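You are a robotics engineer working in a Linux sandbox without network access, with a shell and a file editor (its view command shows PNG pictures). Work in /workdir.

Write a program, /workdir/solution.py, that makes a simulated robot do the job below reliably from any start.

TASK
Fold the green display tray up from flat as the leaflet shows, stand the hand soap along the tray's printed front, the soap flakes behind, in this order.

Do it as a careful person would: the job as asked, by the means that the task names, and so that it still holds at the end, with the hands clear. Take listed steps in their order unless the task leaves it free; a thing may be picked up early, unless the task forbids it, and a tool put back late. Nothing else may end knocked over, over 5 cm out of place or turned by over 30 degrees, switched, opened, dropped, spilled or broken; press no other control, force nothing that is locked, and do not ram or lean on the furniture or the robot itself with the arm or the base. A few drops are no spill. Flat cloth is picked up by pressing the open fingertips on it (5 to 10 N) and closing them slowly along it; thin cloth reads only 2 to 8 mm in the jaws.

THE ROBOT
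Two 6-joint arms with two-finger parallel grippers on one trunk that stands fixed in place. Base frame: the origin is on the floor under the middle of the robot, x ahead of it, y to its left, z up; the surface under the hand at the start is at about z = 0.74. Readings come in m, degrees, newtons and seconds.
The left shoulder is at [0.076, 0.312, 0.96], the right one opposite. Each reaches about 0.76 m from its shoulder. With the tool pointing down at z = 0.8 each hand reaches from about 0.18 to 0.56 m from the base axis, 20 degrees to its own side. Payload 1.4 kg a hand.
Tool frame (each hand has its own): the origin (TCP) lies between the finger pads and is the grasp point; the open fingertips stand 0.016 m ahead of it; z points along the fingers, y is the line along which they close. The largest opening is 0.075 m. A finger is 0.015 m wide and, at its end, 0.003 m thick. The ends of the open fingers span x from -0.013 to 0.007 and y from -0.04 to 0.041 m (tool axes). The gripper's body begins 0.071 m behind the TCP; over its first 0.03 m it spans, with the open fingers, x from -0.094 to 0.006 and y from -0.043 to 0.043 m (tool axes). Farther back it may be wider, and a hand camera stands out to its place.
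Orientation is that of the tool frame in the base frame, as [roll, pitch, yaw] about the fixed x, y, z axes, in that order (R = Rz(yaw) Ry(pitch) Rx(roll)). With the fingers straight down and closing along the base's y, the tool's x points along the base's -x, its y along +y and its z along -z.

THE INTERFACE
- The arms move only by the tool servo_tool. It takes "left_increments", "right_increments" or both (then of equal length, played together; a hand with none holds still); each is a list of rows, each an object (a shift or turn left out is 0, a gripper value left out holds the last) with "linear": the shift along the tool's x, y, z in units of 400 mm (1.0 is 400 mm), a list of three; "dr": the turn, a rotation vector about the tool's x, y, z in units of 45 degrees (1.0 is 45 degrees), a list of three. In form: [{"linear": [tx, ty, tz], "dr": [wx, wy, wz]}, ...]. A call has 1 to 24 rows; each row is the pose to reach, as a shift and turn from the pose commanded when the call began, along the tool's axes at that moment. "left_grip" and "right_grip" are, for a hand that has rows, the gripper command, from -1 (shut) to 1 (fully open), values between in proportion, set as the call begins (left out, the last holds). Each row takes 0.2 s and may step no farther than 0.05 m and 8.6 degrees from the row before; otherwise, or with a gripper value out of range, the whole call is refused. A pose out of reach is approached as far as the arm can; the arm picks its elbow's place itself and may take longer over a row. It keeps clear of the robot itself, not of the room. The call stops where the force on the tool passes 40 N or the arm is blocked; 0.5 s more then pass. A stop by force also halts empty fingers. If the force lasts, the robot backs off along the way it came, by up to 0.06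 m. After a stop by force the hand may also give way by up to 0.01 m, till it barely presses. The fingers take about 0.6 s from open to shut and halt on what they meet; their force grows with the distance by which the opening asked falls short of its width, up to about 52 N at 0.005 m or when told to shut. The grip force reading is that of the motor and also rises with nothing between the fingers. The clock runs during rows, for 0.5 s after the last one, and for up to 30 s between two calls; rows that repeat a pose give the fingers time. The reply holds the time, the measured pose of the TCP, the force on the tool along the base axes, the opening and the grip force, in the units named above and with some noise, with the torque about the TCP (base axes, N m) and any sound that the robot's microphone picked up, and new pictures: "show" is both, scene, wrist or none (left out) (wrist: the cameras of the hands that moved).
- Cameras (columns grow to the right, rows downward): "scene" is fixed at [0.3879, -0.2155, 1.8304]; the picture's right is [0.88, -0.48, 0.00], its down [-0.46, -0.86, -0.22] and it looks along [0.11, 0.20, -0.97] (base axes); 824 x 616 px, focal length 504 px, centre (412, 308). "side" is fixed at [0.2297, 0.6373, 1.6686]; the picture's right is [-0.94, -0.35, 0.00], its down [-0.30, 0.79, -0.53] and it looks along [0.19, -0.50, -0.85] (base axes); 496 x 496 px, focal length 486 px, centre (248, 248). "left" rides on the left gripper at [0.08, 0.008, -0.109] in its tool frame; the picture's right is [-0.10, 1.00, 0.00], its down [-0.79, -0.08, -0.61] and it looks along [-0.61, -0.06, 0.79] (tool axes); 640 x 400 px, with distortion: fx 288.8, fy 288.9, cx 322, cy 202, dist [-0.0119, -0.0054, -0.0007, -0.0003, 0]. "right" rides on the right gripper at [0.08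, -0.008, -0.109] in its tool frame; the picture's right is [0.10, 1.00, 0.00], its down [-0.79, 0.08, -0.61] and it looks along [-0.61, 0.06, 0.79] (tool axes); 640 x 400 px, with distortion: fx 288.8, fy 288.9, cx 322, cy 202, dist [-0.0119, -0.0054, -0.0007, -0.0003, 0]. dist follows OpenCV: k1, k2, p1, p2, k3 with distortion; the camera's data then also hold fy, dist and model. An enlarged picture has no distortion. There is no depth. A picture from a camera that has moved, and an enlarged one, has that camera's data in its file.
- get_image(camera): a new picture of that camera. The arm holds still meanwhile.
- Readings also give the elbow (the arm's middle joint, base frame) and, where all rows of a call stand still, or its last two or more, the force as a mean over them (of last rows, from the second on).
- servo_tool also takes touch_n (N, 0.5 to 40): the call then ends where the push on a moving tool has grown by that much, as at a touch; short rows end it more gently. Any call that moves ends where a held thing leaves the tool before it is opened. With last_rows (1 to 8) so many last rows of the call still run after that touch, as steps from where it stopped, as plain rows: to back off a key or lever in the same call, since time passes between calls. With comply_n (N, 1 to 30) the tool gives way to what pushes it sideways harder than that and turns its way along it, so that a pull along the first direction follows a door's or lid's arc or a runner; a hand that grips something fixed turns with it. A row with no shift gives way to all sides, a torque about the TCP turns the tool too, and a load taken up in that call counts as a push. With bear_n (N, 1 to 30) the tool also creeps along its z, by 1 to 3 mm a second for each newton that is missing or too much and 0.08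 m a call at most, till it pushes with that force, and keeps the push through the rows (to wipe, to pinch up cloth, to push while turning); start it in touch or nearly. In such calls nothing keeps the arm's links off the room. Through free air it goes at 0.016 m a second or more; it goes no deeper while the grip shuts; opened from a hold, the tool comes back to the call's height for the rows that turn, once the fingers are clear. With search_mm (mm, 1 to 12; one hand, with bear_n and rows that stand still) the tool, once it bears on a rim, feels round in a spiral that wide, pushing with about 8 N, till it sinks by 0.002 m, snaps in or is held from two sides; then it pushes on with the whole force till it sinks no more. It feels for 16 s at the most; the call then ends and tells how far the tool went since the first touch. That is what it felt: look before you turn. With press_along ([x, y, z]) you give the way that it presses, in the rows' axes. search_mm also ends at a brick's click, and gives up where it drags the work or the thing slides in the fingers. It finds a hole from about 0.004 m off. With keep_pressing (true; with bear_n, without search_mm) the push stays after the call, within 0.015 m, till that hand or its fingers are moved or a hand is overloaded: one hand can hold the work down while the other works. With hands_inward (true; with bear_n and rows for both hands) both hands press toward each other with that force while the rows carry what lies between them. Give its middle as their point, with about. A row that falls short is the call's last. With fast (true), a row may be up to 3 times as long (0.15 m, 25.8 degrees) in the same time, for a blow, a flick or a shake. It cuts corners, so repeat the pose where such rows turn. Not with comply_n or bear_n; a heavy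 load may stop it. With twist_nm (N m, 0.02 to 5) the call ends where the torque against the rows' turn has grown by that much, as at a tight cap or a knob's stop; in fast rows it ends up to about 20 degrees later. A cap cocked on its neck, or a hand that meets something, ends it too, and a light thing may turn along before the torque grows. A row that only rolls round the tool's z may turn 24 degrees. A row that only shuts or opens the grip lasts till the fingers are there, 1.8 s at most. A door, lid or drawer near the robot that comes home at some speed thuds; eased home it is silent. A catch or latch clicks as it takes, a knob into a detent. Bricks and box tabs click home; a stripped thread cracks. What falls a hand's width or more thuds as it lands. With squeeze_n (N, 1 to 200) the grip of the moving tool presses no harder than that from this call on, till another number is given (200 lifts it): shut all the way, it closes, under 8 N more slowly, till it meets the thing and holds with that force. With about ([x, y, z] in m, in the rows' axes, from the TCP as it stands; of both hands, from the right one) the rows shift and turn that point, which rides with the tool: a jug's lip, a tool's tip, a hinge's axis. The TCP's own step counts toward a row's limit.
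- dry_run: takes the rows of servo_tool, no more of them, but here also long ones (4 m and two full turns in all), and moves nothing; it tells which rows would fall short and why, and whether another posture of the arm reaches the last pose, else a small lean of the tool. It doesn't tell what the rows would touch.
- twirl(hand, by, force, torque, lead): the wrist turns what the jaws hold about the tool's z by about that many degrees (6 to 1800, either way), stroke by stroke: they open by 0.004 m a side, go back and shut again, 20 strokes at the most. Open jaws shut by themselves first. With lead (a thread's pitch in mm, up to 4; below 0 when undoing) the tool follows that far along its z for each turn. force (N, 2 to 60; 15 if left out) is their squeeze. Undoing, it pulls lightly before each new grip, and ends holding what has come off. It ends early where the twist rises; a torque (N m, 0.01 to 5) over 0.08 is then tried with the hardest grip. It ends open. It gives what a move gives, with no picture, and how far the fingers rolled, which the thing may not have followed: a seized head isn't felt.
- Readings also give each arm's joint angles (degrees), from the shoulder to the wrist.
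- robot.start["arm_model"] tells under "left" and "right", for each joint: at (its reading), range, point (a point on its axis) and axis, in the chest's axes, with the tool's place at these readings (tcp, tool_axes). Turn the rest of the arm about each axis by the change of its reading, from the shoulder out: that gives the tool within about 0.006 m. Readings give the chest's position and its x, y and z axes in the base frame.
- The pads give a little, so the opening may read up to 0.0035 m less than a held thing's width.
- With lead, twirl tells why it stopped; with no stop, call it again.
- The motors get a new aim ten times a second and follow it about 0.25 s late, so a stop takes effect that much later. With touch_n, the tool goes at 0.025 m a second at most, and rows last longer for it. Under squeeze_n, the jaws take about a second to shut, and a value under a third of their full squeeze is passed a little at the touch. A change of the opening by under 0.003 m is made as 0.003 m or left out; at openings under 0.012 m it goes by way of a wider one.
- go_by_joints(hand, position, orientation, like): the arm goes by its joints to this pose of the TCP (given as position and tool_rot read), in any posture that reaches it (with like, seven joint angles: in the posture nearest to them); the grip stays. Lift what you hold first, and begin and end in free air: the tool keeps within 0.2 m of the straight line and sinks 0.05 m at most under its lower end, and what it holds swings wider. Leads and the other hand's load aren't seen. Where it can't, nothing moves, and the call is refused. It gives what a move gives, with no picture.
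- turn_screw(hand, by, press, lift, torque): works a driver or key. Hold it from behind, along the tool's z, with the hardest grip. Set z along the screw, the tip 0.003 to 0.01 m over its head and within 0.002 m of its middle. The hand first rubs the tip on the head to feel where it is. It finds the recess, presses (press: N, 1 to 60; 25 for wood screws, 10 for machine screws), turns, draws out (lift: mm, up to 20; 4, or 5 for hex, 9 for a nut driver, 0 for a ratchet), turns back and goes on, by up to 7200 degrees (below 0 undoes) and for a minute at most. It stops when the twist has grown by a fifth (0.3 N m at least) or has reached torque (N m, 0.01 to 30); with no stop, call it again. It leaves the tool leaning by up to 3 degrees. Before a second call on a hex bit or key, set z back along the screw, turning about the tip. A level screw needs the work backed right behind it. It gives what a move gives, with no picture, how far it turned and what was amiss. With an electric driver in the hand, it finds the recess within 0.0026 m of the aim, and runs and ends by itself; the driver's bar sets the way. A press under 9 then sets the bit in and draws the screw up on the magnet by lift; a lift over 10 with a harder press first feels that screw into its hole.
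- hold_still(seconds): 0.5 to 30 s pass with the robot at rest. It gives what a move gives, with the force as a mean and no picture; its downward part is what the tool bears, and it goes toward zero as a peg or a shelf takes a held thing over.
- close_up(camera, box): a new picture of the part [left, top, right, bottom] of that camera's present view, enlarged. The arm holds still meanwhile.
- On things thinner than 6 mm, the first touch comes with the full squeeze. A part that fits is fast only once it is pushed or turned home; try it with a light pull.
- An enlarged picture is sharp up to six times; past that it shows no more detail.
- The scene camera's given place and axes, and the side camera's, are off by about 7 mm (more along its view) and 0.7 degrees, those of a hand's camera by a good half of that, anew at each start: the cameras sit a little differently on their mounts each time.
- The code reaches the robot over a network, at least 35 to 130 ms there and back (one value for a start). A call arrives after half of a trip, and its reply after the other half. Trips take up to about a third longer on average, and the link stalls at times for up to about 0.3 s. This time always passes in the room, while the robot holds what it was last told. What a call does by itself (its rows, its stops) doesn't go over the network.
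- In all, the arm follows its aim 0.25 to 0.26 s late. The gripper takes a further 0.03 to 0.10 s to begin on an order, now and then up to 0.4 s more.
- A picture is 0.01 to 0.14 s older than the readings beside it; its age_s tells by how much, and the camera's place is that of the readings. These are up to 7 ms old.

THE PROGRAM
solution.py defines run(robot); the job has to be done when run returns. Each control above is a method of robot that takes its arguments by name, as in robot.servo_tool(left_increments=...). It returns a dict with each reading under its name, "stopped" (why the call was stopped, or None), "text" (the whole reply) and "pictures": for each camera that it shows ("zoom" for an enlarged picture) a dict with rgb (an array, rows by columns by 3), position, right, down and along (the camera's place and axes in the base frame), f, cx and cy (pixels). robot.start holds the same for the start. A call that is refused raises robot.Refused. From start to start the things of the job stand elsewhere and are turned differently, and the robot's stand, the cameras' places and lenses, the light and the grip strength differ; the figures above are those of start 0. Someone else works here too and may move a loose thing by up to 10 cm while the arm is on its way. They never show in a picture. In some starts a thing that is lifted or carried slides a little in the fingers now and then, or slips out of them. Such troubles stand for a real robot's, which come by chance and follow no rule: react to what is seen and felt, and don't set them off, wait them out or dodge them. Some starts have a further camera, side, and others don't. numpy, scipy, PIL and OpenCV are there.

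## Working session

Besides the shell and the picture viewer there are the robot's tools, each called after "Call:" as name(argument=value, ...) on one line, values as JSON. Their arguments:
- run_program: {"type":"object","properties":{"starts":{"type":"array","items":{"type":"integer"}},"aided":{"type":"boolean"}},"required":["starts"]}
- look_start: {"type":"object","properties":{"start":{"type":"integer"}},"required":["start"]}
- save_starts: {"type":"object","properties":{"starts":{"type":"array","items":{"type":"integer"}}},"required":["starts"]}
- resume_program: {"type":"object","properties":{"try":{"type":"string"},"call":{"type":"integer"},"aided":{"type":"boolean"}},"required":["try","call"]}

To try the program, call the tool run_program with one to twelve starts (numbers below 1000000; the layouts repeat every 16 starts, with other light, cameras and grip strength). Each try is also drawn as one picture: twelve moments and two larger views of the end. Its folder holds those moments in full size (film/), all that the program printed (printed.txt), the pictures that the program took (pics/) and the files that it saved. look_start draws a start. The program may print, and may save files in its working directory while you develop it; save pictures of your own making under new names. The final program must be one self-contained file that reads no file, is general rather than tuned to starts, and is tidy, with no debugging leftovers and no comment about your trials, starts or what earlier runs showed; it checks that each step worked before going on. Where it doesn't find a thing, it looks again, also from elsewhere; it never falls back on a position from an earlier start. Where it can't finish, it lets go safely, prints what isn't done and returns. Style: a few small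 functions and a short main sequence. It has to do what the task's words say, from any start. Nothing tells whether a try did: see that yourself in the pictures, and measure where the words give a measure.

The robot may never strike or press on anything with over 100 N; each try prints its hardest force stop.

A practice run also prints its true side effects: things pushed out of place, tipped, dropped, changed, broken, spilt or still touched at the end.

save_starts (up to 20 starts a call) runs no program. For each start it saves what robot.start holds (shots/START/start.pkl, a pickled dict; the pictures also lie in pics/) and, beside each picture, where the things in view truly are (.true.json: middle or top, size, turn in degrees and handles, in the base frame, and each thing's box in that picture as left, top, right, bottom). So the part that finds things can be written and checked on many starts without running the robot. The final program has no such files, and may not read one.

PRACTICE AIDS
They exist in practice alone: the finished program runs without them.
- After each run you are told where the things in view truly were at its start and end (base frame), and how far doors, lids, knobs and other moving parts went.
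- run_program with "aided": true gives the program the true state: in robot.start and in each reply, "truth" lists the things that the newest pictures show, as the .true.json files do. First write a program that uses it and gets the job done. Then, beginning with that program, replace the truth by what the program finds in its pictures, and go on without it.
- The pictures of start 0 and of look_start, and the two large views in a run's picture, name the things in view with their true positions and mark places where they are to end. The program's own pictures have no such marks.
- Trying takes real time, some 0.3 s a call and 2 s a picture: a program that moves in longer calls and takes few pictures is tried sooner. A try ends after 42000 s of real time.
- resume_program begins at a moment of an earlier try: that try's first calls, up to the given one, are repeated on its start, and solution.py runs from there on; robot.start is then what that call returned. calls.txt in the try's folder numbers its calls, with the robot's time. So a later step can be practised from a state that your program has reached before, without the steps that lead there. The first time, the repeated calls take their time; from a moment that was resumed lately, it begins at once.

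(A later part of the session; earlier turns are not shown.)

```bash
cd /workdir && cat src/c_vision.py src/d_arm.py
```

```text
# ---------------------------------------------------------------- pictures

class Picture:
    """A picture with its lens, its camera's pose and masks of the colours that matter."""

    def __init__(self, data):
        U, _, Vt = np.linalg.svd(np.c_[data['right'], data['down'], data['along']])
        given = pose(U @ Vt, data['position'])
        self.stand, self.nudge = lambda: given, np.zeros(6)
        self.f = np.array([data['f'], data.get('fy', data['f'])])
        self.centre = np.array([data['cx'], data['cy']]) - 0.5
        self.dist = np.array(data.get('dist', np.zeros(5)), float)
        rgb = np.asarray(data['rgb'], np.float32)
        few = rgb[::4, ::4].reshape(-1, 3)
        grey = few[(np.ptp(few, axis=1) < 0.22 * few.max(1)) & (few.max(1) > 60)]
        neutral = np.median(grey, 0) if len(grey) > 100 else np.full(3, 128, np.float32)
        r, g, b = cv2.split(cv2.GaussianBlur(rgb / neutral, (0, 0), 0.7))
        self.light = (r + g + b) / 3
        green = (2 * g - r - b) / (r + g + b + 0.25)
        warm = (r - b) / (r + g + b + 0.25) + 0.025 * (self.light - 1)
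        rough = cv2.morphologyEx(self.light, cv2.MORPH_GRADIENT, np.ones((3, 3))) > 0.1 * self.light
        self.levels = {'tray': 2 * g - r - b, 'soap': warm - 2 * np.maximum(green - 0.02, 0),
                       'flakes': -warm - np.maximum(green - 0.02, 0)}
        self.masks = {'tray': g - np.maximum(r, b) > 0.11 * (g + 0.06),
                      'soap': (warm > 0.025) & (green < 0.04) & (self.light > 0.3),
                      'flakes': (warm < np.where(self.light > 0.55, -0.028, -0.09)) & (green < 0.06),
                      'table': (np.hypot(warm, green) < 0.04) & (self.light > 0.5) & ~rough}
        self.blocked = np.zeros(g.shape, np.float32)

    @property
    def T(self):
        return nudged(self.stand(), self.nudge)

    def project(self, points):
        """Pixels of points given in the camera's frame."""
        xy = points[..., :2] / np.maximum(points[..., 2:], 0.005)
        x, y = np.clip(xy[..., 0], -2, 2), np.clip(xy[..., 1], -2, 2)
        r2 = np.minimum(x * x + y * y, 2.5)
        k1, k2, p1, p2, k3 = self.dist
        tangential = np.stack([2 * p1 * x * y + p2 * (r2 + 2 * x * x), p1 * (r2 + 2 * y * y) + 2 * p2 * x * y], -1)
        return (xy * (1 + r2 * (k1 + r2 * (k2 + r2 * k3)))[..., None] + tangential) * self.f + self.centre

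    def pixels(self, points):
        """Pixels of points given in the base frame."""
        return self.project(apply(inv(self.T), points))

    def rays(self, pixels):
        """Directions in the camera's frame that the pixels look along."""
        rays = np.c_[(pixels - self.centre) / self.f, np.ones(len(pixels))]
        for _ in range(3):
            rays[:, :2] -= (self.project(rays) - pixels) / self.f
        return rays

    def without(self, parts):
        """A copy in which whatever lies behind these convex parts counts as hidden."""
        picture = copy.copy(self)
        picture.blocked = self.blocked.copy()
        for part in parts:
            part = apply(inv(self.T), part)
            if (part[:, 2] > 0.01).sum() > 2:
                hull = cv2.convexHull(self.project(part[part[:, 2] > 0.01]).astype(np.int32))
                cv2.fillConvexPoly(picture.blocked, hull, 1)
        return picture

    def shows(self, kind, points):
        """How much of a colour shows at these points: 0 to 1, or NaN where they are hidden."""
        pixels = self.pixels(points)
        shown = sample(self.masks[kind], pixels)
        return np.where(sample(self.blocked, pixels, 1.0) > 0.01, np.nan, shown)


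def sample(image, pixels, border=0.0):
    grid = pixels.astype(np.float32).reshape(len(pixels), -1, 2)
    values = cv2.remap(image.astype(np.float32), grid[..., 0], grid[..., 1], cv2.INTER_LINEAR, borderValue=border)
    return values.reshape(pixels.shape[:-1])


def find_steps(picture, kind, pixels, normals, reach):
    """How far along each normal a colour ends (NaN where it doesn't), and which of the pixels are in view."""
    offsets = np.arange(-reach - 3, reach + 3.1, 0.5)
    lines = pixels[:, None] + normals[:, None] * offsets[:, None]
    level, mask = sample(picture.levels[kind], lines), sample(picture.masks[kind], lines)
    hidden = sample(picture.blocked, lines, 1.0) > 0.01
    drop = level[:, 3:-9] + level[:, 4:-8] - level[:, 8:-4] - level[:, 9:-3]
    valid = (mask[:, :-12] > 0.9) & (np.minimum(mask[:, 10:-2], mask[:, 12:]) < 0.1)
    valid &= ~(hidden[:, :-12] | hidden[:, 6:-6] | hidden[:, 12:])
    in_view, offsets = ~hidden[:, np.abs(offsets + 1) < 4].any(1), offsets[6:-6]
    score = np.where(valid, drop, 0) * (1 - 0.5 * np.abs(offsets) / reach)
    near = np.clip(score.argmax(1), 2, len(offsets) - 3)[:, None] + np.arange(-2, 3)
    weight = np.maximum(np.take_along_axis(drop, near, 1), 1e-6) ** 2
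    found = (weight * offsets[near]).sum(1) / weight.sum(1)
    return np.where((score.max(1) > 0) & in_view, found, np.nan), in_view


def match(picture, thing, reach):
    """A function that gives by how many pixels a thing's outline misses the edges found near it now."""
    points, normals = thing.outline(picture)
    if not len(normals):
        return lambda: np.zeros(0), 0
    pixels = picture.pixels(points())
    found, in_view = find_steps(picture, thing.kind, pixels, normals, reach)
    seen = pixels + normals * found[:, None]
    return lambda: ((picture.pixels(points()) - seen) * normals).sum(1)[np.isfinite(found)], in_view.sum()


class Unknowns:
    """Arrays that a fit may change in place, each with the spread by which it may be off (0 where it is known)."""

    def __init__(self, *pairs):
        self.slots = [(array, k, spread) for array, spreads in pairs
                      for k, spread in enumerate(np.broadcast_to(spreads, len(array))) if spread]
        self.start = [array[k] for array, k, _ in self.slots]
        self.x = np.zeros(len(self.slots))

    def set(self, x):
        """Put each one x spreads from where it started."""
        for (array, k, spread), start, value in zip(self.slots, self.start, x):
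            array[k] = start + spread * value


def fit(sightings, unknowns, reaches):
    """Fit the outlines of (picture, thing) pairs to the edges seen; tells what share of them then matches."""
    x = unknowns.x

    def errors(x):
        unknowns.set(x)
        return np.concatenate([error() for error, _ in matches])

    for reach in reaches:
        matches = [match(picture, thing, reach) for picture, thing in sightings]
        for _ in range(3):
            r = errors(x)
            J = np.stack([errors(x + d) - r for d in np.eye(len(x)) * 1e-3], 1) * 1e3
            scale = max(0.8, reach / 3)
            w = 1 / (1 + (r / scale) ** 2) ** 2 / (1.5 + scale / 4) ** 2
            x -= np.linalg.solve(J.T @ (J * w[:, None]) + np.eye(len(x)), J.T @ (w * r) + x)
        unknowns.set(x)
    return (np.abs(errors(x)) < reaches[-1] / 2).sum() / max(sum(expected for _, expected in matches), 30)


def search(thing, pictures, unknowns):
    """Change the unknowns, in ever finer steps, so that a thing's faces cover its colour best."""
    votes = [cv2.resize((2 * picture.masks[thing.kind] - 1.0) * (1 - picture.blocked), None, fx=0.25, fy=0.25,
                        interpolation=cv2.INTER_AREA) for picture in pictures]

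    def cover(x):
        unknowns.set(x)
        faces, total = thing.faces(), -2 * x @ x
        for picture, vote in zip(pictures, votes):
            canvas = np.zeros(vote.shape, np.uint8)
            for face in picture.pixels(faces):
                cv2.fillConvexPoly(canvas, (face * 4 - 6).astype(np.int32), 1, shift=4)
            total += vote[canvas > 0].sum()
        return total

    x = unknowns.x
    best = cover(x)
    for step in (1, 0.5, 0.25, 0.12, 0.06):
        while True:
            before = best
            for d in np.r_[np.eye(len(x)), -np.eye(len(x))] * step:
                score = cover(x + d)
                if score > best:
                    best, x[:] = score, x + d
            if best == before:
                break
    return cover(x)


def chain_outline(picture, corners, path, count):
    """Points and pixel normals along edges (pairs of indices into corners()) that run clockwise in the picture."""
    first, second = np.repeat(path, count, 0).T
    share = np.tile((np.arange(count) + 0.5) / count, len(path))[:, None]
    along = picture.pixels(corners()[second]) - picture.pixels(corners()[first])
    normals = along[:, ::-1] * (1, -1) / (np.linalg.norm(along, axis=1, keepdims=True) + 1e-9)

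    def points():
        at = corners()
        return at[first] * (1 - share) + at[second] * share
    return points, normals


# ---------------------------------------------------------------- the arms

DOWN = np.diag([-1.0, 1.0, -1.0])
OPEN, TIP = 0.075, 0.016
CLEAR = 0.19    # height of the tool over the table at which it passes over the boxes
JOINTS = [0, 1, 3, 4, 5, 6]
NEUTRAL, ASIDE = np.array([(0.0, 20, 82, 78, 90, 0), (-75, 20, 82, 78, 90, 0)])
STIFFNESS = np.radians([70, 70, 70, 10, 10, 10])    # N m for each degree that a joint trails its command
SLACK = np.array([0.3, 1.15, 0.75, 0.7, 0.8, 0.8])  # degrees by which friction holds a joint back


def hand_parts(width):
    """Convex parts of the hand, as points in the tool frame: the two fingers, the body, the camera and the wrist."""
    finger = np.array([(6, 0, 16), (6, 4, 16), (-9, 0, 16), (-9, 4, 16), (-22, 0, 0), (-22, 7, 0), (6, 27, -52),
                       (6, 0, -72), (6, 27, -72), (-60, 0, -45), (-94, 0, -58), (-94, 24, -72)]) / 1000
    blocks = [cuboid((-94, 12), (-45, 45), (-62, -105)), cuboid((55, 105), (-28, 28), (-95, -135)),
              cuboid((-85, 5), (-42, 42), (-105, -225))]
    return [(finger + width / 2 * Y) * (1, s, 1) for s in SIGNS] + [block / 1000 for block in blocks]


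class Arm:
    """One arm. Poses are true ones: `offset` holds what the joints' readings are off by, as last seen."""

    contact = TIP * Z   # where on the tool it pushes

    def __init__(self, robot, side):
        name = 'left' if side > 0 else 'right'
        self.robot, self.name, self.side = robot, name, side
        model = robot.start['arm_model'][name]
        chest = pose(np.array(robot.start['chest axes']).T, robot.start['chest position'])
        self.zero, self.limits = np.array(model['at'])[JOINTS], np.array(model['range'])[JOINTS]
        self.points = apply(chest, np.array(model['point'])[JOINTS])
        self.axes = np.array([unit(a) for a in np.array(model['axis'])[JOINTS] @ chest[:3, :3].T])
        U, _, Vt = np.linalg.svd(np.array(model['tool_axes']).T)
        self.tool = chest @ pose(U @ Vt, model['tcp'])
        self.offset, self.usual_offset, self.slack = np.zeros(6), np.zeros(6), np.array([SLACK, SLACK])
        self.read(robot.start)
        self.mount = inv(self.chain(self.reading)[0]) @ Picture(robot.start['pictures'][name]).T
        self.mount_error, self.load, self.clicks = np.zeros(6), 0, 0
        self.forget_command()

    # kinematics

    def chain(self, q):
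        """The tool's pose and the joints' points and axes at these joint angles."""
        T, points, axes = np.eye(4), [], []
        for point, axis, turn in zip(self.points, self.axes, q - self.zero):
            points.append(T[:3, :3] @ point + T[:3, 3])
            axes.append(T[:3, :3] @ axis)
            R = rot(axis, turn)
            T = T @ pose(R, point - R @ point)
        return T @ self.tool, np.array(points), np.array(axes)

    def solve(self, T, q, rounds=40, margin=1.0, lever=0.2):
        """Joint angles near q for a tool pose, and the distance by which they miss it (turns count by `lever`)."""
        low, high = self.limits[:, 0] + margin, self.limits[:, 1] - margin
        for _ in range(rounds):
            at, points, axes = self.chain(q)
            error = np.r_[T[:3, 3] - at[:3, 3], lever * cv2.Rodrigues(T[:3, :3] @ at[:3, :3].T)[0].ravel()]
            J = np.r_[np.cross(axes, at[:3, 3] - points).T, lever * axes.T]
            for _ in range(2):
                step = np.degrees(J.T @ np.linalg.solve(J @ J.T + 1e-4 * np.eye(6), error))
                J = J * ~((q <= low) & (step < 0) | (q >= high) & (step > 0))
            if np.abs(step).max() < 0.005:
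                break
            q = np.clip(q + step * min(1, 25 / np.abs(step).max()), low, high)
        return q, np.linalg.norm(error)

    def posture(self, T, **options):
        return self.solve(T, NEUTRAL, 80, margin=3, **options)

    def parts(self, q=None, width=None):
        """Convex parts of the hand and the forearm, where they are or would be."""
        T, points, _ = self.chain(self.q if q is None else q)
        forearm = (points[[2, 3], None] + cuboid(*[(-0.035, 0.035)] * 3)).reshape(-1, 3)
        return [apply(T, part) for part in hand_parts(width or self.width)] + [forearm]

    @property
    def q(self):
        return self.reading + self.offset

    @property
    def T(self):
        return self.chain(self.q)[0]

    @property
    def target(self):
        return self.chain(self.aim + self.offset)[0]

    @property
    def lag(self):
        return apply(self.T, TIP * Z) - apply(self.target, TIP * Z)

    # commands

    def read(self, reply):
        turn = Rotation.from_euler('xyz', reply[self.name + '_tool_rot'], degrees=True).as_matrix()
        angles = np.array(reply[self.name + '_joint angles'])[JOINTS]
        self.reading = self.solve(pose(turn, reply[self.name + '_position']), angles, margin=-3)[0]
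        self.width = reply[self.name + '_grip_width']
        self.force = np.array(reply[self.name + '_contact_force'])
        self.reply = reply

    def forget_command(self):
        self.aim, self.commanded = self.reading, self.chain(self.reading)[0]
        self.heading, self.push = np.zeros(6), np.zeros(3)

    def get_in_step(self):
        """In free air, give the arm a known commanded pose, which the rows are relative to."""
        T = self.chain(self.reading)[0]
        self.read(self.robot.go_by_joints(
            hand=self.name, position=T[:3, 3].tolist(), like=np.insert(self.reading, 2, 0).tolist(),
            orientation=Rotation.from_matrix(T[:3, :3]).as_euler('xyz', degrees=True).tolist()))
        self.forget_command()
        self.commanded = T

    def push_again(self, reply):
        """A stop of either arm slackens both: go on pushing as before."""
        T, push = self.target, self.push
        self.read(reply)
        self.forget_command()
        if push.any():
            self.glide((T, push))

    def command(self, q, push):
        """The pose to command so that the soft arm comes to joint angles q and pushes with this force."""
        aim = q - self.offset
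        self.heading = np.clip(self.heading + (aim - self.aim) / 0.1, -1, 1)
        self.aim, self.push = aim, push
        T, points, axes = self.chain(aim)
        torque = np.cross(axes, apply(T, self.contact) - points) @ (push + self.load * Z)
        lead = aim + np.where(self.heading > 0, *self.slack) * self.heading + torque / STIFFNESS
        return self.chain(np.clip(lead, self.limits[:, 0] + 0.3, self.limits[:, 1] - 0.3))[0]

    def play(self, steps, hold=1, grip=None, **options):
        """Run through (joint angles, push) steps, and stay at the last for `hold` rows."""
        rows = [self.commanded]
        for T in [self.command(q, push) for q, push in steps]:
            n = int(np.ceil((apart(rows[-1], T) / (0.048, 8.3)).max() + 1e-9))
            rows += [blend(rows[-1], T, (k + 1) / n) for k in range(n)]
        rows = rows[1:] + rows[-1:] * hold
        if grip is not None:
            options[self.name + '_grip'] = float(np.clip(2 * grip / OPEN - 1, -1, 1))
        for k in range(0, len(rows), 24):
            shifts = [inv(self.commanded) @ T for T in rows[k:k + 24]]
            options[self.name + '_increments'] = [
                {'linear': (D[:3, 3] / 0.4).tolist(), 'dr': (np.degrees(rotvec(D[:3, :3])) / 45).tolist()}
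                for D in shifts]
            self.read(self.robot.servo_tool(**options))
            self.clicks += str(self.reply.get('heard')).count('click')
            if self.reply['stopped']:
                return self.stopped(steps, hold, options)
            if 'out of reach' in self.reply['text']:
                note('SHORT', self.name, [l[50:200] for l in self.reply['text'].split('\n') if 'out of reach' in l])
                self.get_in_step()
                raise Trouble(f'the {self.name} arm fell short of a pose')
            self.commanded = rows[k:k + 24][-1]

    def stopped(self, steps, hold, options):
        """Go on where a stop only tells that the card has moved in the jaws."""
        why = self.reply['stopped']
        note('STOP', why[:110])
        self.forget_command()
        self.other.push_again(self.reply)
        if self.load or 'left the tool' not in why:
            raise Trouble(why)
        done = np.argmin([np.abs(q - self.q).sum() for q, _ in steps])
        self.play(steps[done:], hold, **options)

    def glide(self, *stops, push=None, pace=(0.02, 6), **options):
        """Move the tool in straight lines through poses, or (pose, push) pairs; with none, stay in place."""
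        q, T0, push0, steps = self.aim + self.offset, self.target, self.push, []
        for stop in stops or [self.target]:
            T, push1 = stop if isinstance(stop, tuple) else (stop, push0 if push is None else push)
            push1 = np.zeros(3) + push1
            n = int(np.ceil(max((apart(T0, T) / pace).max(), np.linalg.norm(push1 - push0) / 6, 0.1) - 1e-6))
            for k in range(1, n + 1):
                q, miss = self.solve(blend(T0, T, k / n), q)
                if miss > 0.004:
                    raise Trouble(f'the {self.name} arm cannot reach that far')
                steps.append((q, push0 + (push1 - push0) * k / n))
            T0, push0 = T, push1
        self.play(steps, **options)

    def swing(self, *postures, **options):
        """Move by the joints."""
        start, steps = self.aim + self.offset, []
        for q in postures:
            n = 1 + int(np.abs(q - start).max() / 7)
            steps += [(start + (q - start) * k / n, np.zeros(3)) for k in range(1, n + 1)]
            start = q
        self.play(steps, **options)

    def lifted(self, q, height):
        """Postures that take the tool straight up to a height, tilting it where it cannot keep its direction."""
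        T = self.chain(q)[0]
        postures = [q]
        for z in np.linspace(T[2, 3], max(T[2, 3], TABLE + height), 5)[1:]:
            postures.append(self.solve(raised(T, z - T[2, 3]), postures[-1], lever=0.03, margin=3)[0])
        return postures

    def travel(self, q, height=CLEAR, **options):
        """Go up, over everything on the table and down to a posture."""
        up, down = self.lifted(self.aim + self.offset, height), self.lifted(q, height)[::-1]
        over = [self.lifted(up[-1] + (down[0] - up[-1]) * s, height)[-1] for s in (0.25, 0.5, 0.75)]
        self.swing(*up[1:], *over, *down, **options)

    def go(self, T, height=CLEAR, **options):
        self.travel(self.posture(T, lever=0.05)[0], height, **options)

    def settle(self, T=None, within=0.001):
        """Take out what the tool, in free air, stands off its target by."""
        if T is not None:
            self.glide(T)
        for _ in range(3):
            lag = self.aim - self.reading
            self.slack += 0.6 * np.clip(lag, -0.6, 0.6) * [1 * (self.heading > 0.9), -1 * (self.heading < -0.9)]
            self.slack = np.clip(self.slack, 0.3 * SLACK, 1.8 * SLACK)
            if np.linalg.norm(self.lag) < within:
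                break
            self.heading = np.where(np.abs(lag) > 0.2 * SLACK, np.sign(lag), self.heading)
            self.glide(hold=0)

    # its camera

    @property
    def eye(self):
        return nudged(self.mount, self.mount_error)

    def picture(self, data=None):
        picture, reading = Picture(data or self.robot.get_image(camera=self.name)['pictures'][self.name]), self.reading
        picture.stand, picture.width = lambda: self.chain(reading + self.offset)[0] @ self.eye, self.width
        return picture
```

```bash
cd /workdir && cat src/e_tray.py src/f_look.py
```

```text
# ---------------------------------------------------------------- the things

class Tray:
    """Where the tray was seen (x, y, yaw), its hinge angles, and the angles that the last work should have left."""

    kind = 'tray'

    def __init__(self, place):
        self.place, self.angles = np.array(place, float), np.zeros(len(FLAPS))
        self.hoped, self.front = {}, None

    @property
    def T(self):
        return on_table(*self.place)

    def __getitem__(self, flap):
        return self.angles[FLAPS.index(flap)]

    def faces(self):
        return np.array([apply(P, corners) for P, corners in zip(self.T @ panel_poses(self.angles), CORNERS)])

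    def corners(self):
        return self.faces().reshape(-1, 3)

    def outline(self, picture):
        """The rim points of the green faces that show against something else, and their pixel normals."""
        poses = inv(picture.T) @ self.T @ panel_poses(self.angles)
        facing = -np.sign((poses[:, :3, 2] * poses[:, :3, 3]).sum(1)) * CARD / 2
        flat = np.c_[RIM[:, :2], facing[RIM_PANEL], np.ones(len(RIM))]

        def seen(shift):
            return np.einsum('nij,nj->ni', poses[RIM_PANEL, :3], flat + np.c_[shift, np.zeros((len(RIM), 2))])

        def green(pixels):
            rays, hit = picture.rays(pixels), np.zeros(len(pixels), bool)
            for k, (P, corners) in enumerate(zip(poses, CORNERS)):
                eye, local = inv(P)[:3, 3], rays @ P[:3, :3]
                depth = (facing[k] - eye[2]) / (local[:, 2] + 1e-12)
                at = eye[:2] + depth[:, None] * local[:, :2]
                holes = [inside(slot, at) for slot in SLOTS] if k == 0 else [False]
                hit |= inside(corners[:, :2], at) & (depth > 0) & ~np.any(holes, 0)
            return hit

        out = 1e-4 * RIM[:, 2:]
        pixels = picture.project(seen(0 * out))
        normals = (picture.project(seen(out[:, ::-1] * (1, -1))) - pixels)[:, ::-1] * (1, -1)
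        normals /= np.linalg.norm(normals, axis=1, keepdims=True) + 1e-12
        normals *= np.sign(((picture.project(seen(out)) - pixels) * normals).sum(1))[:, None]
        keep = ((seen(0 * out)[:, 2] > 0.03) & ~green(pixels + normals) & ~green(pixels + 3 * normals)
                & green(pixels - 3 * normals))
        return lambda: np.einsum('nij,nj->ni', (self.T @ panel_poses(self.angles))[RIM_PANEL[keep], :3],
                                 flat[keep]), normals[keep]


SIZES = {'soap': np.array([0.062, 0.052, 0.080]), 'flakes': np.array([0.094, 0.056, 0.125])}
COUNTS = {'soap': 3, 'flakes': 2}


class Box:
    """A box's kind and the pose of its middle, which rides with its holder: a hand, the tray or nothing."""

    def __init__(self, kind, T):
        self.kind, self.size = kind, SIZES[kind]
        self.holder, self.base, self.shift = None, T, np.zeros(6)

    @property
    def local(self):
        return nudged(self.base, self.shift)

    @property
    def T(self):
        return self.holder.T @ self.local if self.holder else self.local

    def give_to(self, holder, T=None):
        T = self.T if T is None else T
        self.holder, self.base, self.shift = holder, inv(holder.T) @ T if holder else T, np.zeros(6)

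    def corners(self):
        return apply(self.T, cuboid(*[(-0.5, 0.5)] * 3) * self.size)

    def faces(self):
        return self.corners()[[(0, 1, 3, 2), (4, 5, 7, 6), (0, 1, 5, 4), (2, 3, 7, 6), (0, 2, 6, 4), (1, 3, 7, 5)],]

    def outline(self, picture):
        hull = cv2.convexHull(picture.pixels(self.corners()).astype(np.float32), returnPoints=False).ravel()
        return chain_outline(picture, self.corners, np.c_[hull, np.roll(hull, -1)], 14)


def standing(kind, x, y, yaw):
    return raised(on_table(x, y, yaw), SIZES[kind][2] / 2)


class Fingers:
    """The outline of a hand's fingers, which shows where its camera truly sits."""

    kind = 'fingers'
    PROFILE = np.array([(5, 22.8, -46), (5, 15.5, -28.7), (5, 8.3, -11.4), (5, 5.9, 2.1), (5, 3.5, 15.7),
                        (5, 0.6, 15.7), (-7.5, 0.9, 16), (-21.1, 0.9, 0), (-33.8, 0.9, -20)]) / 1000

    def __init__(self, arm):
        self.arm = arm

    def outline(self, picture):
        corners = np.vstack([(self.PROFILE + picture.width / 2 * Y) * (1, s, 1) for s in SIGNS])
        n = len(self.PROFILE)
        path = [(k + 1, k) for k in range(n - 1)] + [(n + k, n + k + 1) for k in range(n - 1)]

        def placed():
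            return apply(picture.T @ inv(self.arm.eye), corners)

        finger = np.median(sample(picture.light, picture.pixels(placed()[[1, n + 1]] * 0.6 + placed()[[8, n + 8]] * 0.4)))
        picture.levels[self.kind], picture.masks[self.kind] = -picture.light, picture.light < 1.4 * finger + 0.08
        return chain_outline(picture, placed, path, 6)


# ---------------------------------------------------------------- looking

CELL = 0.005
GRID = np.stack(np.broadcast_arrays(np.arange(0.1, 0.85, CELL)[:, None], np.arange(-0.7, 0.7, CELL), TABLE), -1)
WOBBLE = np.repeat([0.15, 0.7], 3)   # degrees by which the joints' offsets change from posture to posture


class World:
    """The two arms, by their sides, and all that has been seen of the things on the table."""

    def __init__(self, robot):
        self.robot, self.arms = robot, {side: Arm(robot, side) for side in SIGNS}
        for side, arm in self.arms.items():
            arm.other = self.arms[-side]
        self.tray, self.boxes = Tray((0.42, 0, 0)), []
        self.scene_nudge, self.room, self.edge, self.looks = np.zeros(6), None, None, 0

    def things_but(self, box):
        return [self.tray] + [other for other in self.boxes if other is not box]

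    def arms_in_turn(self):
        """The arms in the order in which they can leave the work: first the one that reaches across."""
        return sorted(self.arms.values(), key=lambda arm: arm.side * arm.T[1, 3])


def cells(points):
    """Rows and columns of the grid under these points."""
    index = np.round((points - GRID[0, 0])[..., :2] / CELL).astype(int)
    return tuple(np.clip(index, 0, np.array(GRID.shape[:2]) - 1).T)


def smooth(image, radius):
    disc = cv2.getStructuringElement(cv2.MORPH_ELLIPSE, (2 * round(radius / CELL) + 1,) * 2).astype(np.float32)
    return cv2.filter2D(image.astype(np.float32), -1, disc / disc.sum())


def depth_in(mask):
    """How far each cell lies inside a region of the grid."""
    return cv2.distanceTransform(np.pad(mask.astype(np.uint8), 1), cv2.DIST_L2, 5)[1:-1, 1:-1] * CELL


def aim_camera(arm, point, facing, tilt, distance):
    """Put the hand's camera at a distance from a point, toward an azimuth on the arm's side and tilted from above."""
    toward = rot(Z, facing * arm.side) @ X
    R = rot(np.cross(Z, toward), tilt - 18) @ np.c_[toward, np.cross(toward, Z), -Z]
    eye = point + distance * (sind(tilt) * toward + cosd(tilt) * Z)
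    T = pose(R, eye - R @ arm.eye[:3, 3])
    T[:3, 3] = np.clip(T[:3, 3], (0.25, -0.6, TABLE + CLEAR), (0.52, 0.6, 2))
    arm.go(T, grip=OPEN, squeeze_n=200)


def snap(arm):
    return arm.picture().without(arm.parts()[:3] + arm.other.parts())


def scene_picture(world):
    picture = Picture(world.robot.get_image(camera='scene')['pictures']['scene'])
    picture.nudge = world.scene_nudge
    return picture.without(world.arms[1].parts() + world.arms[-1].parts())


def standing_parts(world):
    return [face for face in world.tray.faces() if face[:, 2].max() > TABLE + 0.02]


def edge_on_parts(tray, picture):
    """The standing panels that show a near camera little but their cut edges."""
    parts = []
    for P, face in zip(tray.T @ panel_poses(tray.angles), tray.faces()):
        if face[:, 2].max() > TABLE + 0.02 and abs(apply(inv(P), picture.T[:3, 3])[2]) < 0.03:
            parts.append(np.r_[face + 0.005 * P[:3, 2], face - 0.005 * P[:3, 2]])
    return parts


def sighting(world, picture, thing):
    """A thing and a picture in which whatever may cover its outline counts as hidden."""
    def nearer(part):
        return np.linalg.norm(part.mean(0) - picture.T[:3, 3]) < np.linalg.norm((thing.T - picture.T)[:3, 3])

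    parts = [box.corners() for box in world.boxes if box is not thing
             and (thing.kind in ('tray', box.kind) or nearer(box.corners()))]
    if thing.kind != 'tray':
        parts += filter(nearer, standing_parts(world))
    return picture.without(parts), thing


def overview(world):
    """Pictures of the whole table, from the fixed camera and from the hands, each time from other places."""
    world.looks += 1
    for arm in world.arms_in_turn():
        arm.offset[:] = arm.usual_offset
        arm.travel(ASIDE, 0.21, grip=OPEN, squeeze_n=200)
    pictures = [scene_picture(world)]
    for arm in world.arms.values():
        for x, y, facing, tilt in ((0.38, 0.55, 105, 12), (0.45, 0.42, 170, 25), (0.45, 0.25, 110, 25)):
            aim_camera(arm, np.array([x, y * arm.side, TABLE]), facing + 15 * (world.looks % 3 - 1), tilt, 0.43)
            pictures.append(snap(arm))
    return pictures


# the tray

def search_tray(world, pictures):
    """Look for the tray all over the middle of the table."""
    tray, guesses = world.tray, []
    for y, turn in itertools.product((0, 0.15, -0.15), (0, 60, -60)):
        guess = copy.deepcopy(tray)
        guess.place[:] = 0.42, y, tray.place[2] + turn
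        guesses.append((search(guess, pictures, Unknowns((guess.place, (0.05, 0.05, 25)))), guess.place))
    place = max(guesses, key=lambda guess: guess[0])[1]
    tray.place[:] = *place[:2], tray.place[2] + wrap(place[2] - tray.place[2], 180)


def calibrate(world, scene):
    """Find from several views of the blank and of the fingers what the cameras' and joints' readings are off by."""
    tray, views = world.tray, []
    for arm in world.arms.values():
        own = []
        for y, *view in ((0.05, 60, 35, 0.38), (0.08, 100, 22, 0.33), (0.03, 140, 40, 0.4), (0, 100, 45, 0.42)):
            aim_camera(arm, tray.T[:3, 3] + y * arm.side * Y, *view)
            own.append(arm.picture())
        arm.mount_error[:], arm.offset[:] = 0, 0
        fit([(picture, Fingers(arm)) for picture in own], Unknowns((arm.mount_error, np.repeat([0.004, 0.4], 3))),
            (30, 20, 10, 5, 3))
        own = [picture.without(apply(picture.T @ inv(arm.eye), part) for part in hand_parts(OPEN)[:3]) for picture in own]
        unknowns = Unknowns((arm.offset, (1, 0.5, 0.6, 2, 2, 2)))
        search(tray, own, unknowns)
        fit([sighting(world, picture, tray) for picture in own], unknowns, (20, 10, 5))
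        views += own
    unknowns = Unknowns((tray.place, (0.02, 0.02, 2)), (scene.nudge, np.repeat([0.007, 0.7], 3)),
                        *[(arm.offset, (1, 0.5, 0.5, 2, 2, 2)) for arm in world.arms.values()],
                        *[(picture.nudge, np.repeat([0.001, 0.2], 3)) for picture in views])
    share = fit([sighting(world, picture, tray) for picture in views + [scene]], unknowns, (8, 4, 3))
    note('calibrated', round(share, 2), *[arm.offset.round(1) for arm in world.arms.values()])
    if share < 0.75:
        unknowns.set(0 * unknowns.x)
        raise Trouble('the views of the blank do not agree')
    for arm in world.arms.values():
        arm.usual_offset = arm.offset.copy()
    return views


def track_tray(world, pictures):
    """Find how the last work has left the tray; tells whether it is seen well."""
    tray, guesses = world.tray, []
    change = np.array([tray.hoped.get(flap, angle) for flap, angle in zip(FLAPS, tray.angles)]) - tray.angles
    doubt = np.array([6 + abs(turn) / 5 if flap in tray.hoped else 0 for flap, turn in zip(FLAPS, change)])
    pictures = [sighting(world, picture, tray)[0] for picture in pictures]
    for share in (1, 0.5, 0) if tray.hoped else (1,):
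        guess = copy.deepcopy(tray)
        guess.angles += change * share
        search(guess, pictures, Unknowns((guess.place, (0.02, 0.02, 6)), (guess.angles, doubt)))
        unknowns = Unknowns((guess.place, (0.005, 0.005, 2)), (guess.angles, 2 + doubt / 2),
                            *[(picture.nudge, np.repeat([0.001, 0.2], 3)) for picture in pictures])
        guesses.append((fit([(picture, guess) for picture in pictures], unknowns, (8, 5, 3)) + 0.02 * share, guess))
        for picture in pictures:
            picture.nudge[:] = 0
    score, guess = max(guesses, key=lambda guess: guess[0])
    note('  tracked', np.round([g[0] for g in guesses], 2)) if score < 0.9 else 0
    if score > 0.7:
        tray.place, tray.angles, tray.hoped = guess.place, guess.angles, {}
    return score > 0.7


def printed_share(tray, side, picture):
    """How much of a wall's outer face is not green, or NaN where the picture does not show that face."""
    wall = tray.T @ panel_poses(tray.angles)[1 + FLAPS.index(('wall', side))]
    if -unit(apply(inv(wall), picture.T[:3, 3]) - side * HALF_WIDTH * X)[2] < 0.2:
        return np.nan
    points = cuboid(side * (HALF_WIDTH + np.arange(0.009, 0.044, 0.001)), np.arange(-0.09, 0.09, 0.001), [-CARD / 2])
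    green = picture.shows('tray', apply(wall, points))
    return 1 - np.nanmean(green) if np.isfinite(green).mean() > 0.7 else np.nan


def find_front(world):
    """Look at both long walls from outside: the printed one is the front."""
    world.looks += 1
    printed = {side: [] for side in SIGNS}
    for arm, side in itertools.product(world.arms.values(), SIGNS):
        outward = wrap(world.tray.place[2] + 90 - 90 * side) * arm.side
        if 0 < outward < 180:
            aim_camera(arm, world.tray.T[:3, 3], np.clip(outward, 75, 140) + 8 * (world.looks % 3 - 1), 50, 0.36)
            printed[side].append(printed_share(world.tray, side, peek(world, [arm], world.tray)))
    shares = {side: np.nanmax(printed[side] + [0]) for side in SIGNS}
    front = max(shares, key=shares.get)
    note('  print', {k: np.round(v, 3) for k, v in printed.items()})
    if shares[front] > 0.02 + 2 * shares[-front]:
        world.tray.front = front


# the boxes and the table

def seen_share(kind, points, pictures):
    shown = np.array([picture.shows(kind, at) for picture in pictures for at in points])
    return np.nansum(shown, 0), np.isfinite(shown).sum(0)


def find_boxes(world, pictures):
    """Add the boxes that are missing: where their colour shows from all sides and their outline fits."""
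    for kind, count in COUNTS.items():
        known = [box.corners() for box in world.boxes] + standing_parts(world)
        shown, seen = seen_share(kind, [GRID + SIZES[kind][2] * h * Z for h in (0.15, 0.6, 1)],
                                 [picture.without(known) for picture in pictures])
        likely, found = smooth(shown, 0.02) / (smooth(seen, 0.02) + 0.5), []
        while sum(box.kind == kind for box in world.boxes) < count and likely.max() > 0.6:
            spot = GRID.reshape(-1, 3)[likely.argmax()]
            likely[np.linalg.norm(GRID - spot, axis=-1) < SIZES[kind][1] - 0.004] = 0
            found.append(Box(kind, standing(kind, *spot[:2], 0)))
            world.boxes.append(found[-1])
        for box in found:
            fit_box(world, box, pictures)
        for box in found:
            if fit_box(world, box, pictures) < 0.75 and fit_box(world, box, close_views(world, box), True) < 0.7:
                world.boxes.remove(box)


def close_views(world, box):
    arm, pictures = world.arms[1 if box.T[1, 3] > 0 else -1], []
    arm.other.travel(ASIDE)
    for facing in (175, 105):
        aim_camera(arm, box.T[:3, 3], facing, 25, 0.38)
        pictures.append(snap(arm))
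    return pictures


def fit_box(world, box, pictures, widely=False):
    """Try a box in all turns near where it seems to be; tells what share of its outline fits at best."""
    sightings, (x, y), guesses = [sighting(world, picture, box) for picture in pictures], box.T[:2, 3], []
    for turn in range(0, 180, 30):
        box.give_to(None, standing(box.kind, x, y, turn))
        if widely:
            search(box, [picture for picture, _ in sightings], Unknowns((box.shift, sliding(0.02, 15))))
        guesses.append((fit(sightings, Unknowns((box.shift, sliding(0.008, 15))), (10, 6, 4)), box.T))
    share, T = max(guesses, key=lambda guess: guess[0])
    note('  box', box.kind, T[:2, 3], '%.2f' % share, widely)
    box.give_to(None, T)
    return share


def sliding(distance, degrees):
    return distance, distance, 0, 0, 0, degrees


def still_there(world, box, pictures):
    core = apply(box.T, cuboid(*[np.linspace(-0.3, 0.3, 4)] * 3) * box.size)
    shown, seen = seen_share(box.kind, [core], [sighting(world, picture, box)[0] for picture in pictures])
    note('  there', box.kind, box.T[:2, 3], shown.sum(), seen.sum()) if shown.sum() < 0.8 * seen.sum() else 0
    return shown.sum() >= 0.6 * seen.sum() - 5


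def map_table(world, pictures):
    """Find how far each spot is from the table's edges and from the leaflet, and where its near edge runs."""
    pictures = [picture.without(box.corners() for box in world.boxes) for picture in pictures]
    (plain, seen), (green, _) = (seen_share(kind, [GRID], pictures) for kind in ('table', 'tray'))
    for box in world.boxes:
        under = gaps(GRID, box) < 0.01
        plain[under] = seen[under] = 1
    plain = smooth(plain + green, 0.015) > 0.75 * smooth(seen, 0.015)
    outlines = cv2.findContours(plain.astype(np.uint8), cv2.RETR_EXTERNAL, cv2.CHAIN_APPROX_NONE)[0]
    table = cv2.fillPoly(np.zeros(plain.shape, np.uint8), [max(outlines, key=cv2.contourArea)], 1)
    world.room = depth_in(table)
    world.edge = GRID[np.argmax(table[:, np.abs(GRID[0, :, 1]) < 0.4].mean(1) > 0.7), 0, 0]


# keeping up

def explore(world):
    """Find the blank, the boxes and the table, and learn the robot's own errors."""
    pictures = overview(world)
    search_tray(world, pictures)
    fit([(pictures[0], world.tray)], Unknowns((world.tray.place, (0.01, 0.01, 3))), (10, 6, 3))
    pictures += calibrate(world, pictures[0])
    world.boxes = []
    find_boxes(world, pictures)
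    map_table(world, pictures)


def survey(world):
    """With both hands clear, look the tray and the boxes over; what is not where it was is looked for everywhere."""
    for _ in range(3):
        for arm in world.arms_in_turn():
            arm.offset[:] = arm.usual_offset
            aim_camera(arm, world.tray.T[:3, 3] + 0.07 * arm.side * Y, 100, 42, 0.42)
        pictures = [snap(arm) for arm in world.arms.values()]
        if track_tray(world, pictures):
            break
        search_tray(world, overview(world))
    else:
        raise Trouble('the tray cannot be made out')
    pictures.append(scene_picture(world))
    world.boxes = [box for box in world.boxes if still_there(world, box, pictures)]
    for _ in range(3):
        if len(world.boxes) < sum(COUNTS.values()):
            find_boxes(world, pictures + overview(world))


def peek(world, arms, *things):
    """Check from near by that things are where they were, and take up the small errors that show."""
    pictures, pairs = [], []
    for arm in arms:
        arm.offset[:] = arm.usual_offset
        picture = snap(arm)
        pictures.append(picture.without(edge_on_parts(world.tray, picture)))
        pairs.append((arm.offset, WOBBLE))
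    for thing in things:
        if thing is world.tray:
            pairs += [(thing.place, (0.003, 0.003, 1)), (thing.angles, 2)]
        else:
            pairs += [(thing.shift, (0.004, 0.002, 0.004, 2, 6, 2) if thing.holder in arms else sliding(0.008, 8))]
    unknowns = Unknowns(*pairs)
    share = fit([sighting(world, picture, thing) for picture in pictures for thing in things], unknowns, (32, 16, 8, 5))
    if share < 0.6:
        unknowns.set(0 * unknowns.x)
        world.boxes = [box for box in world.boxes if box not in things or box.holder in arms]
        raise Trouble(f'the {things[0].kind} is not where it was')
    return pictures[0]
```

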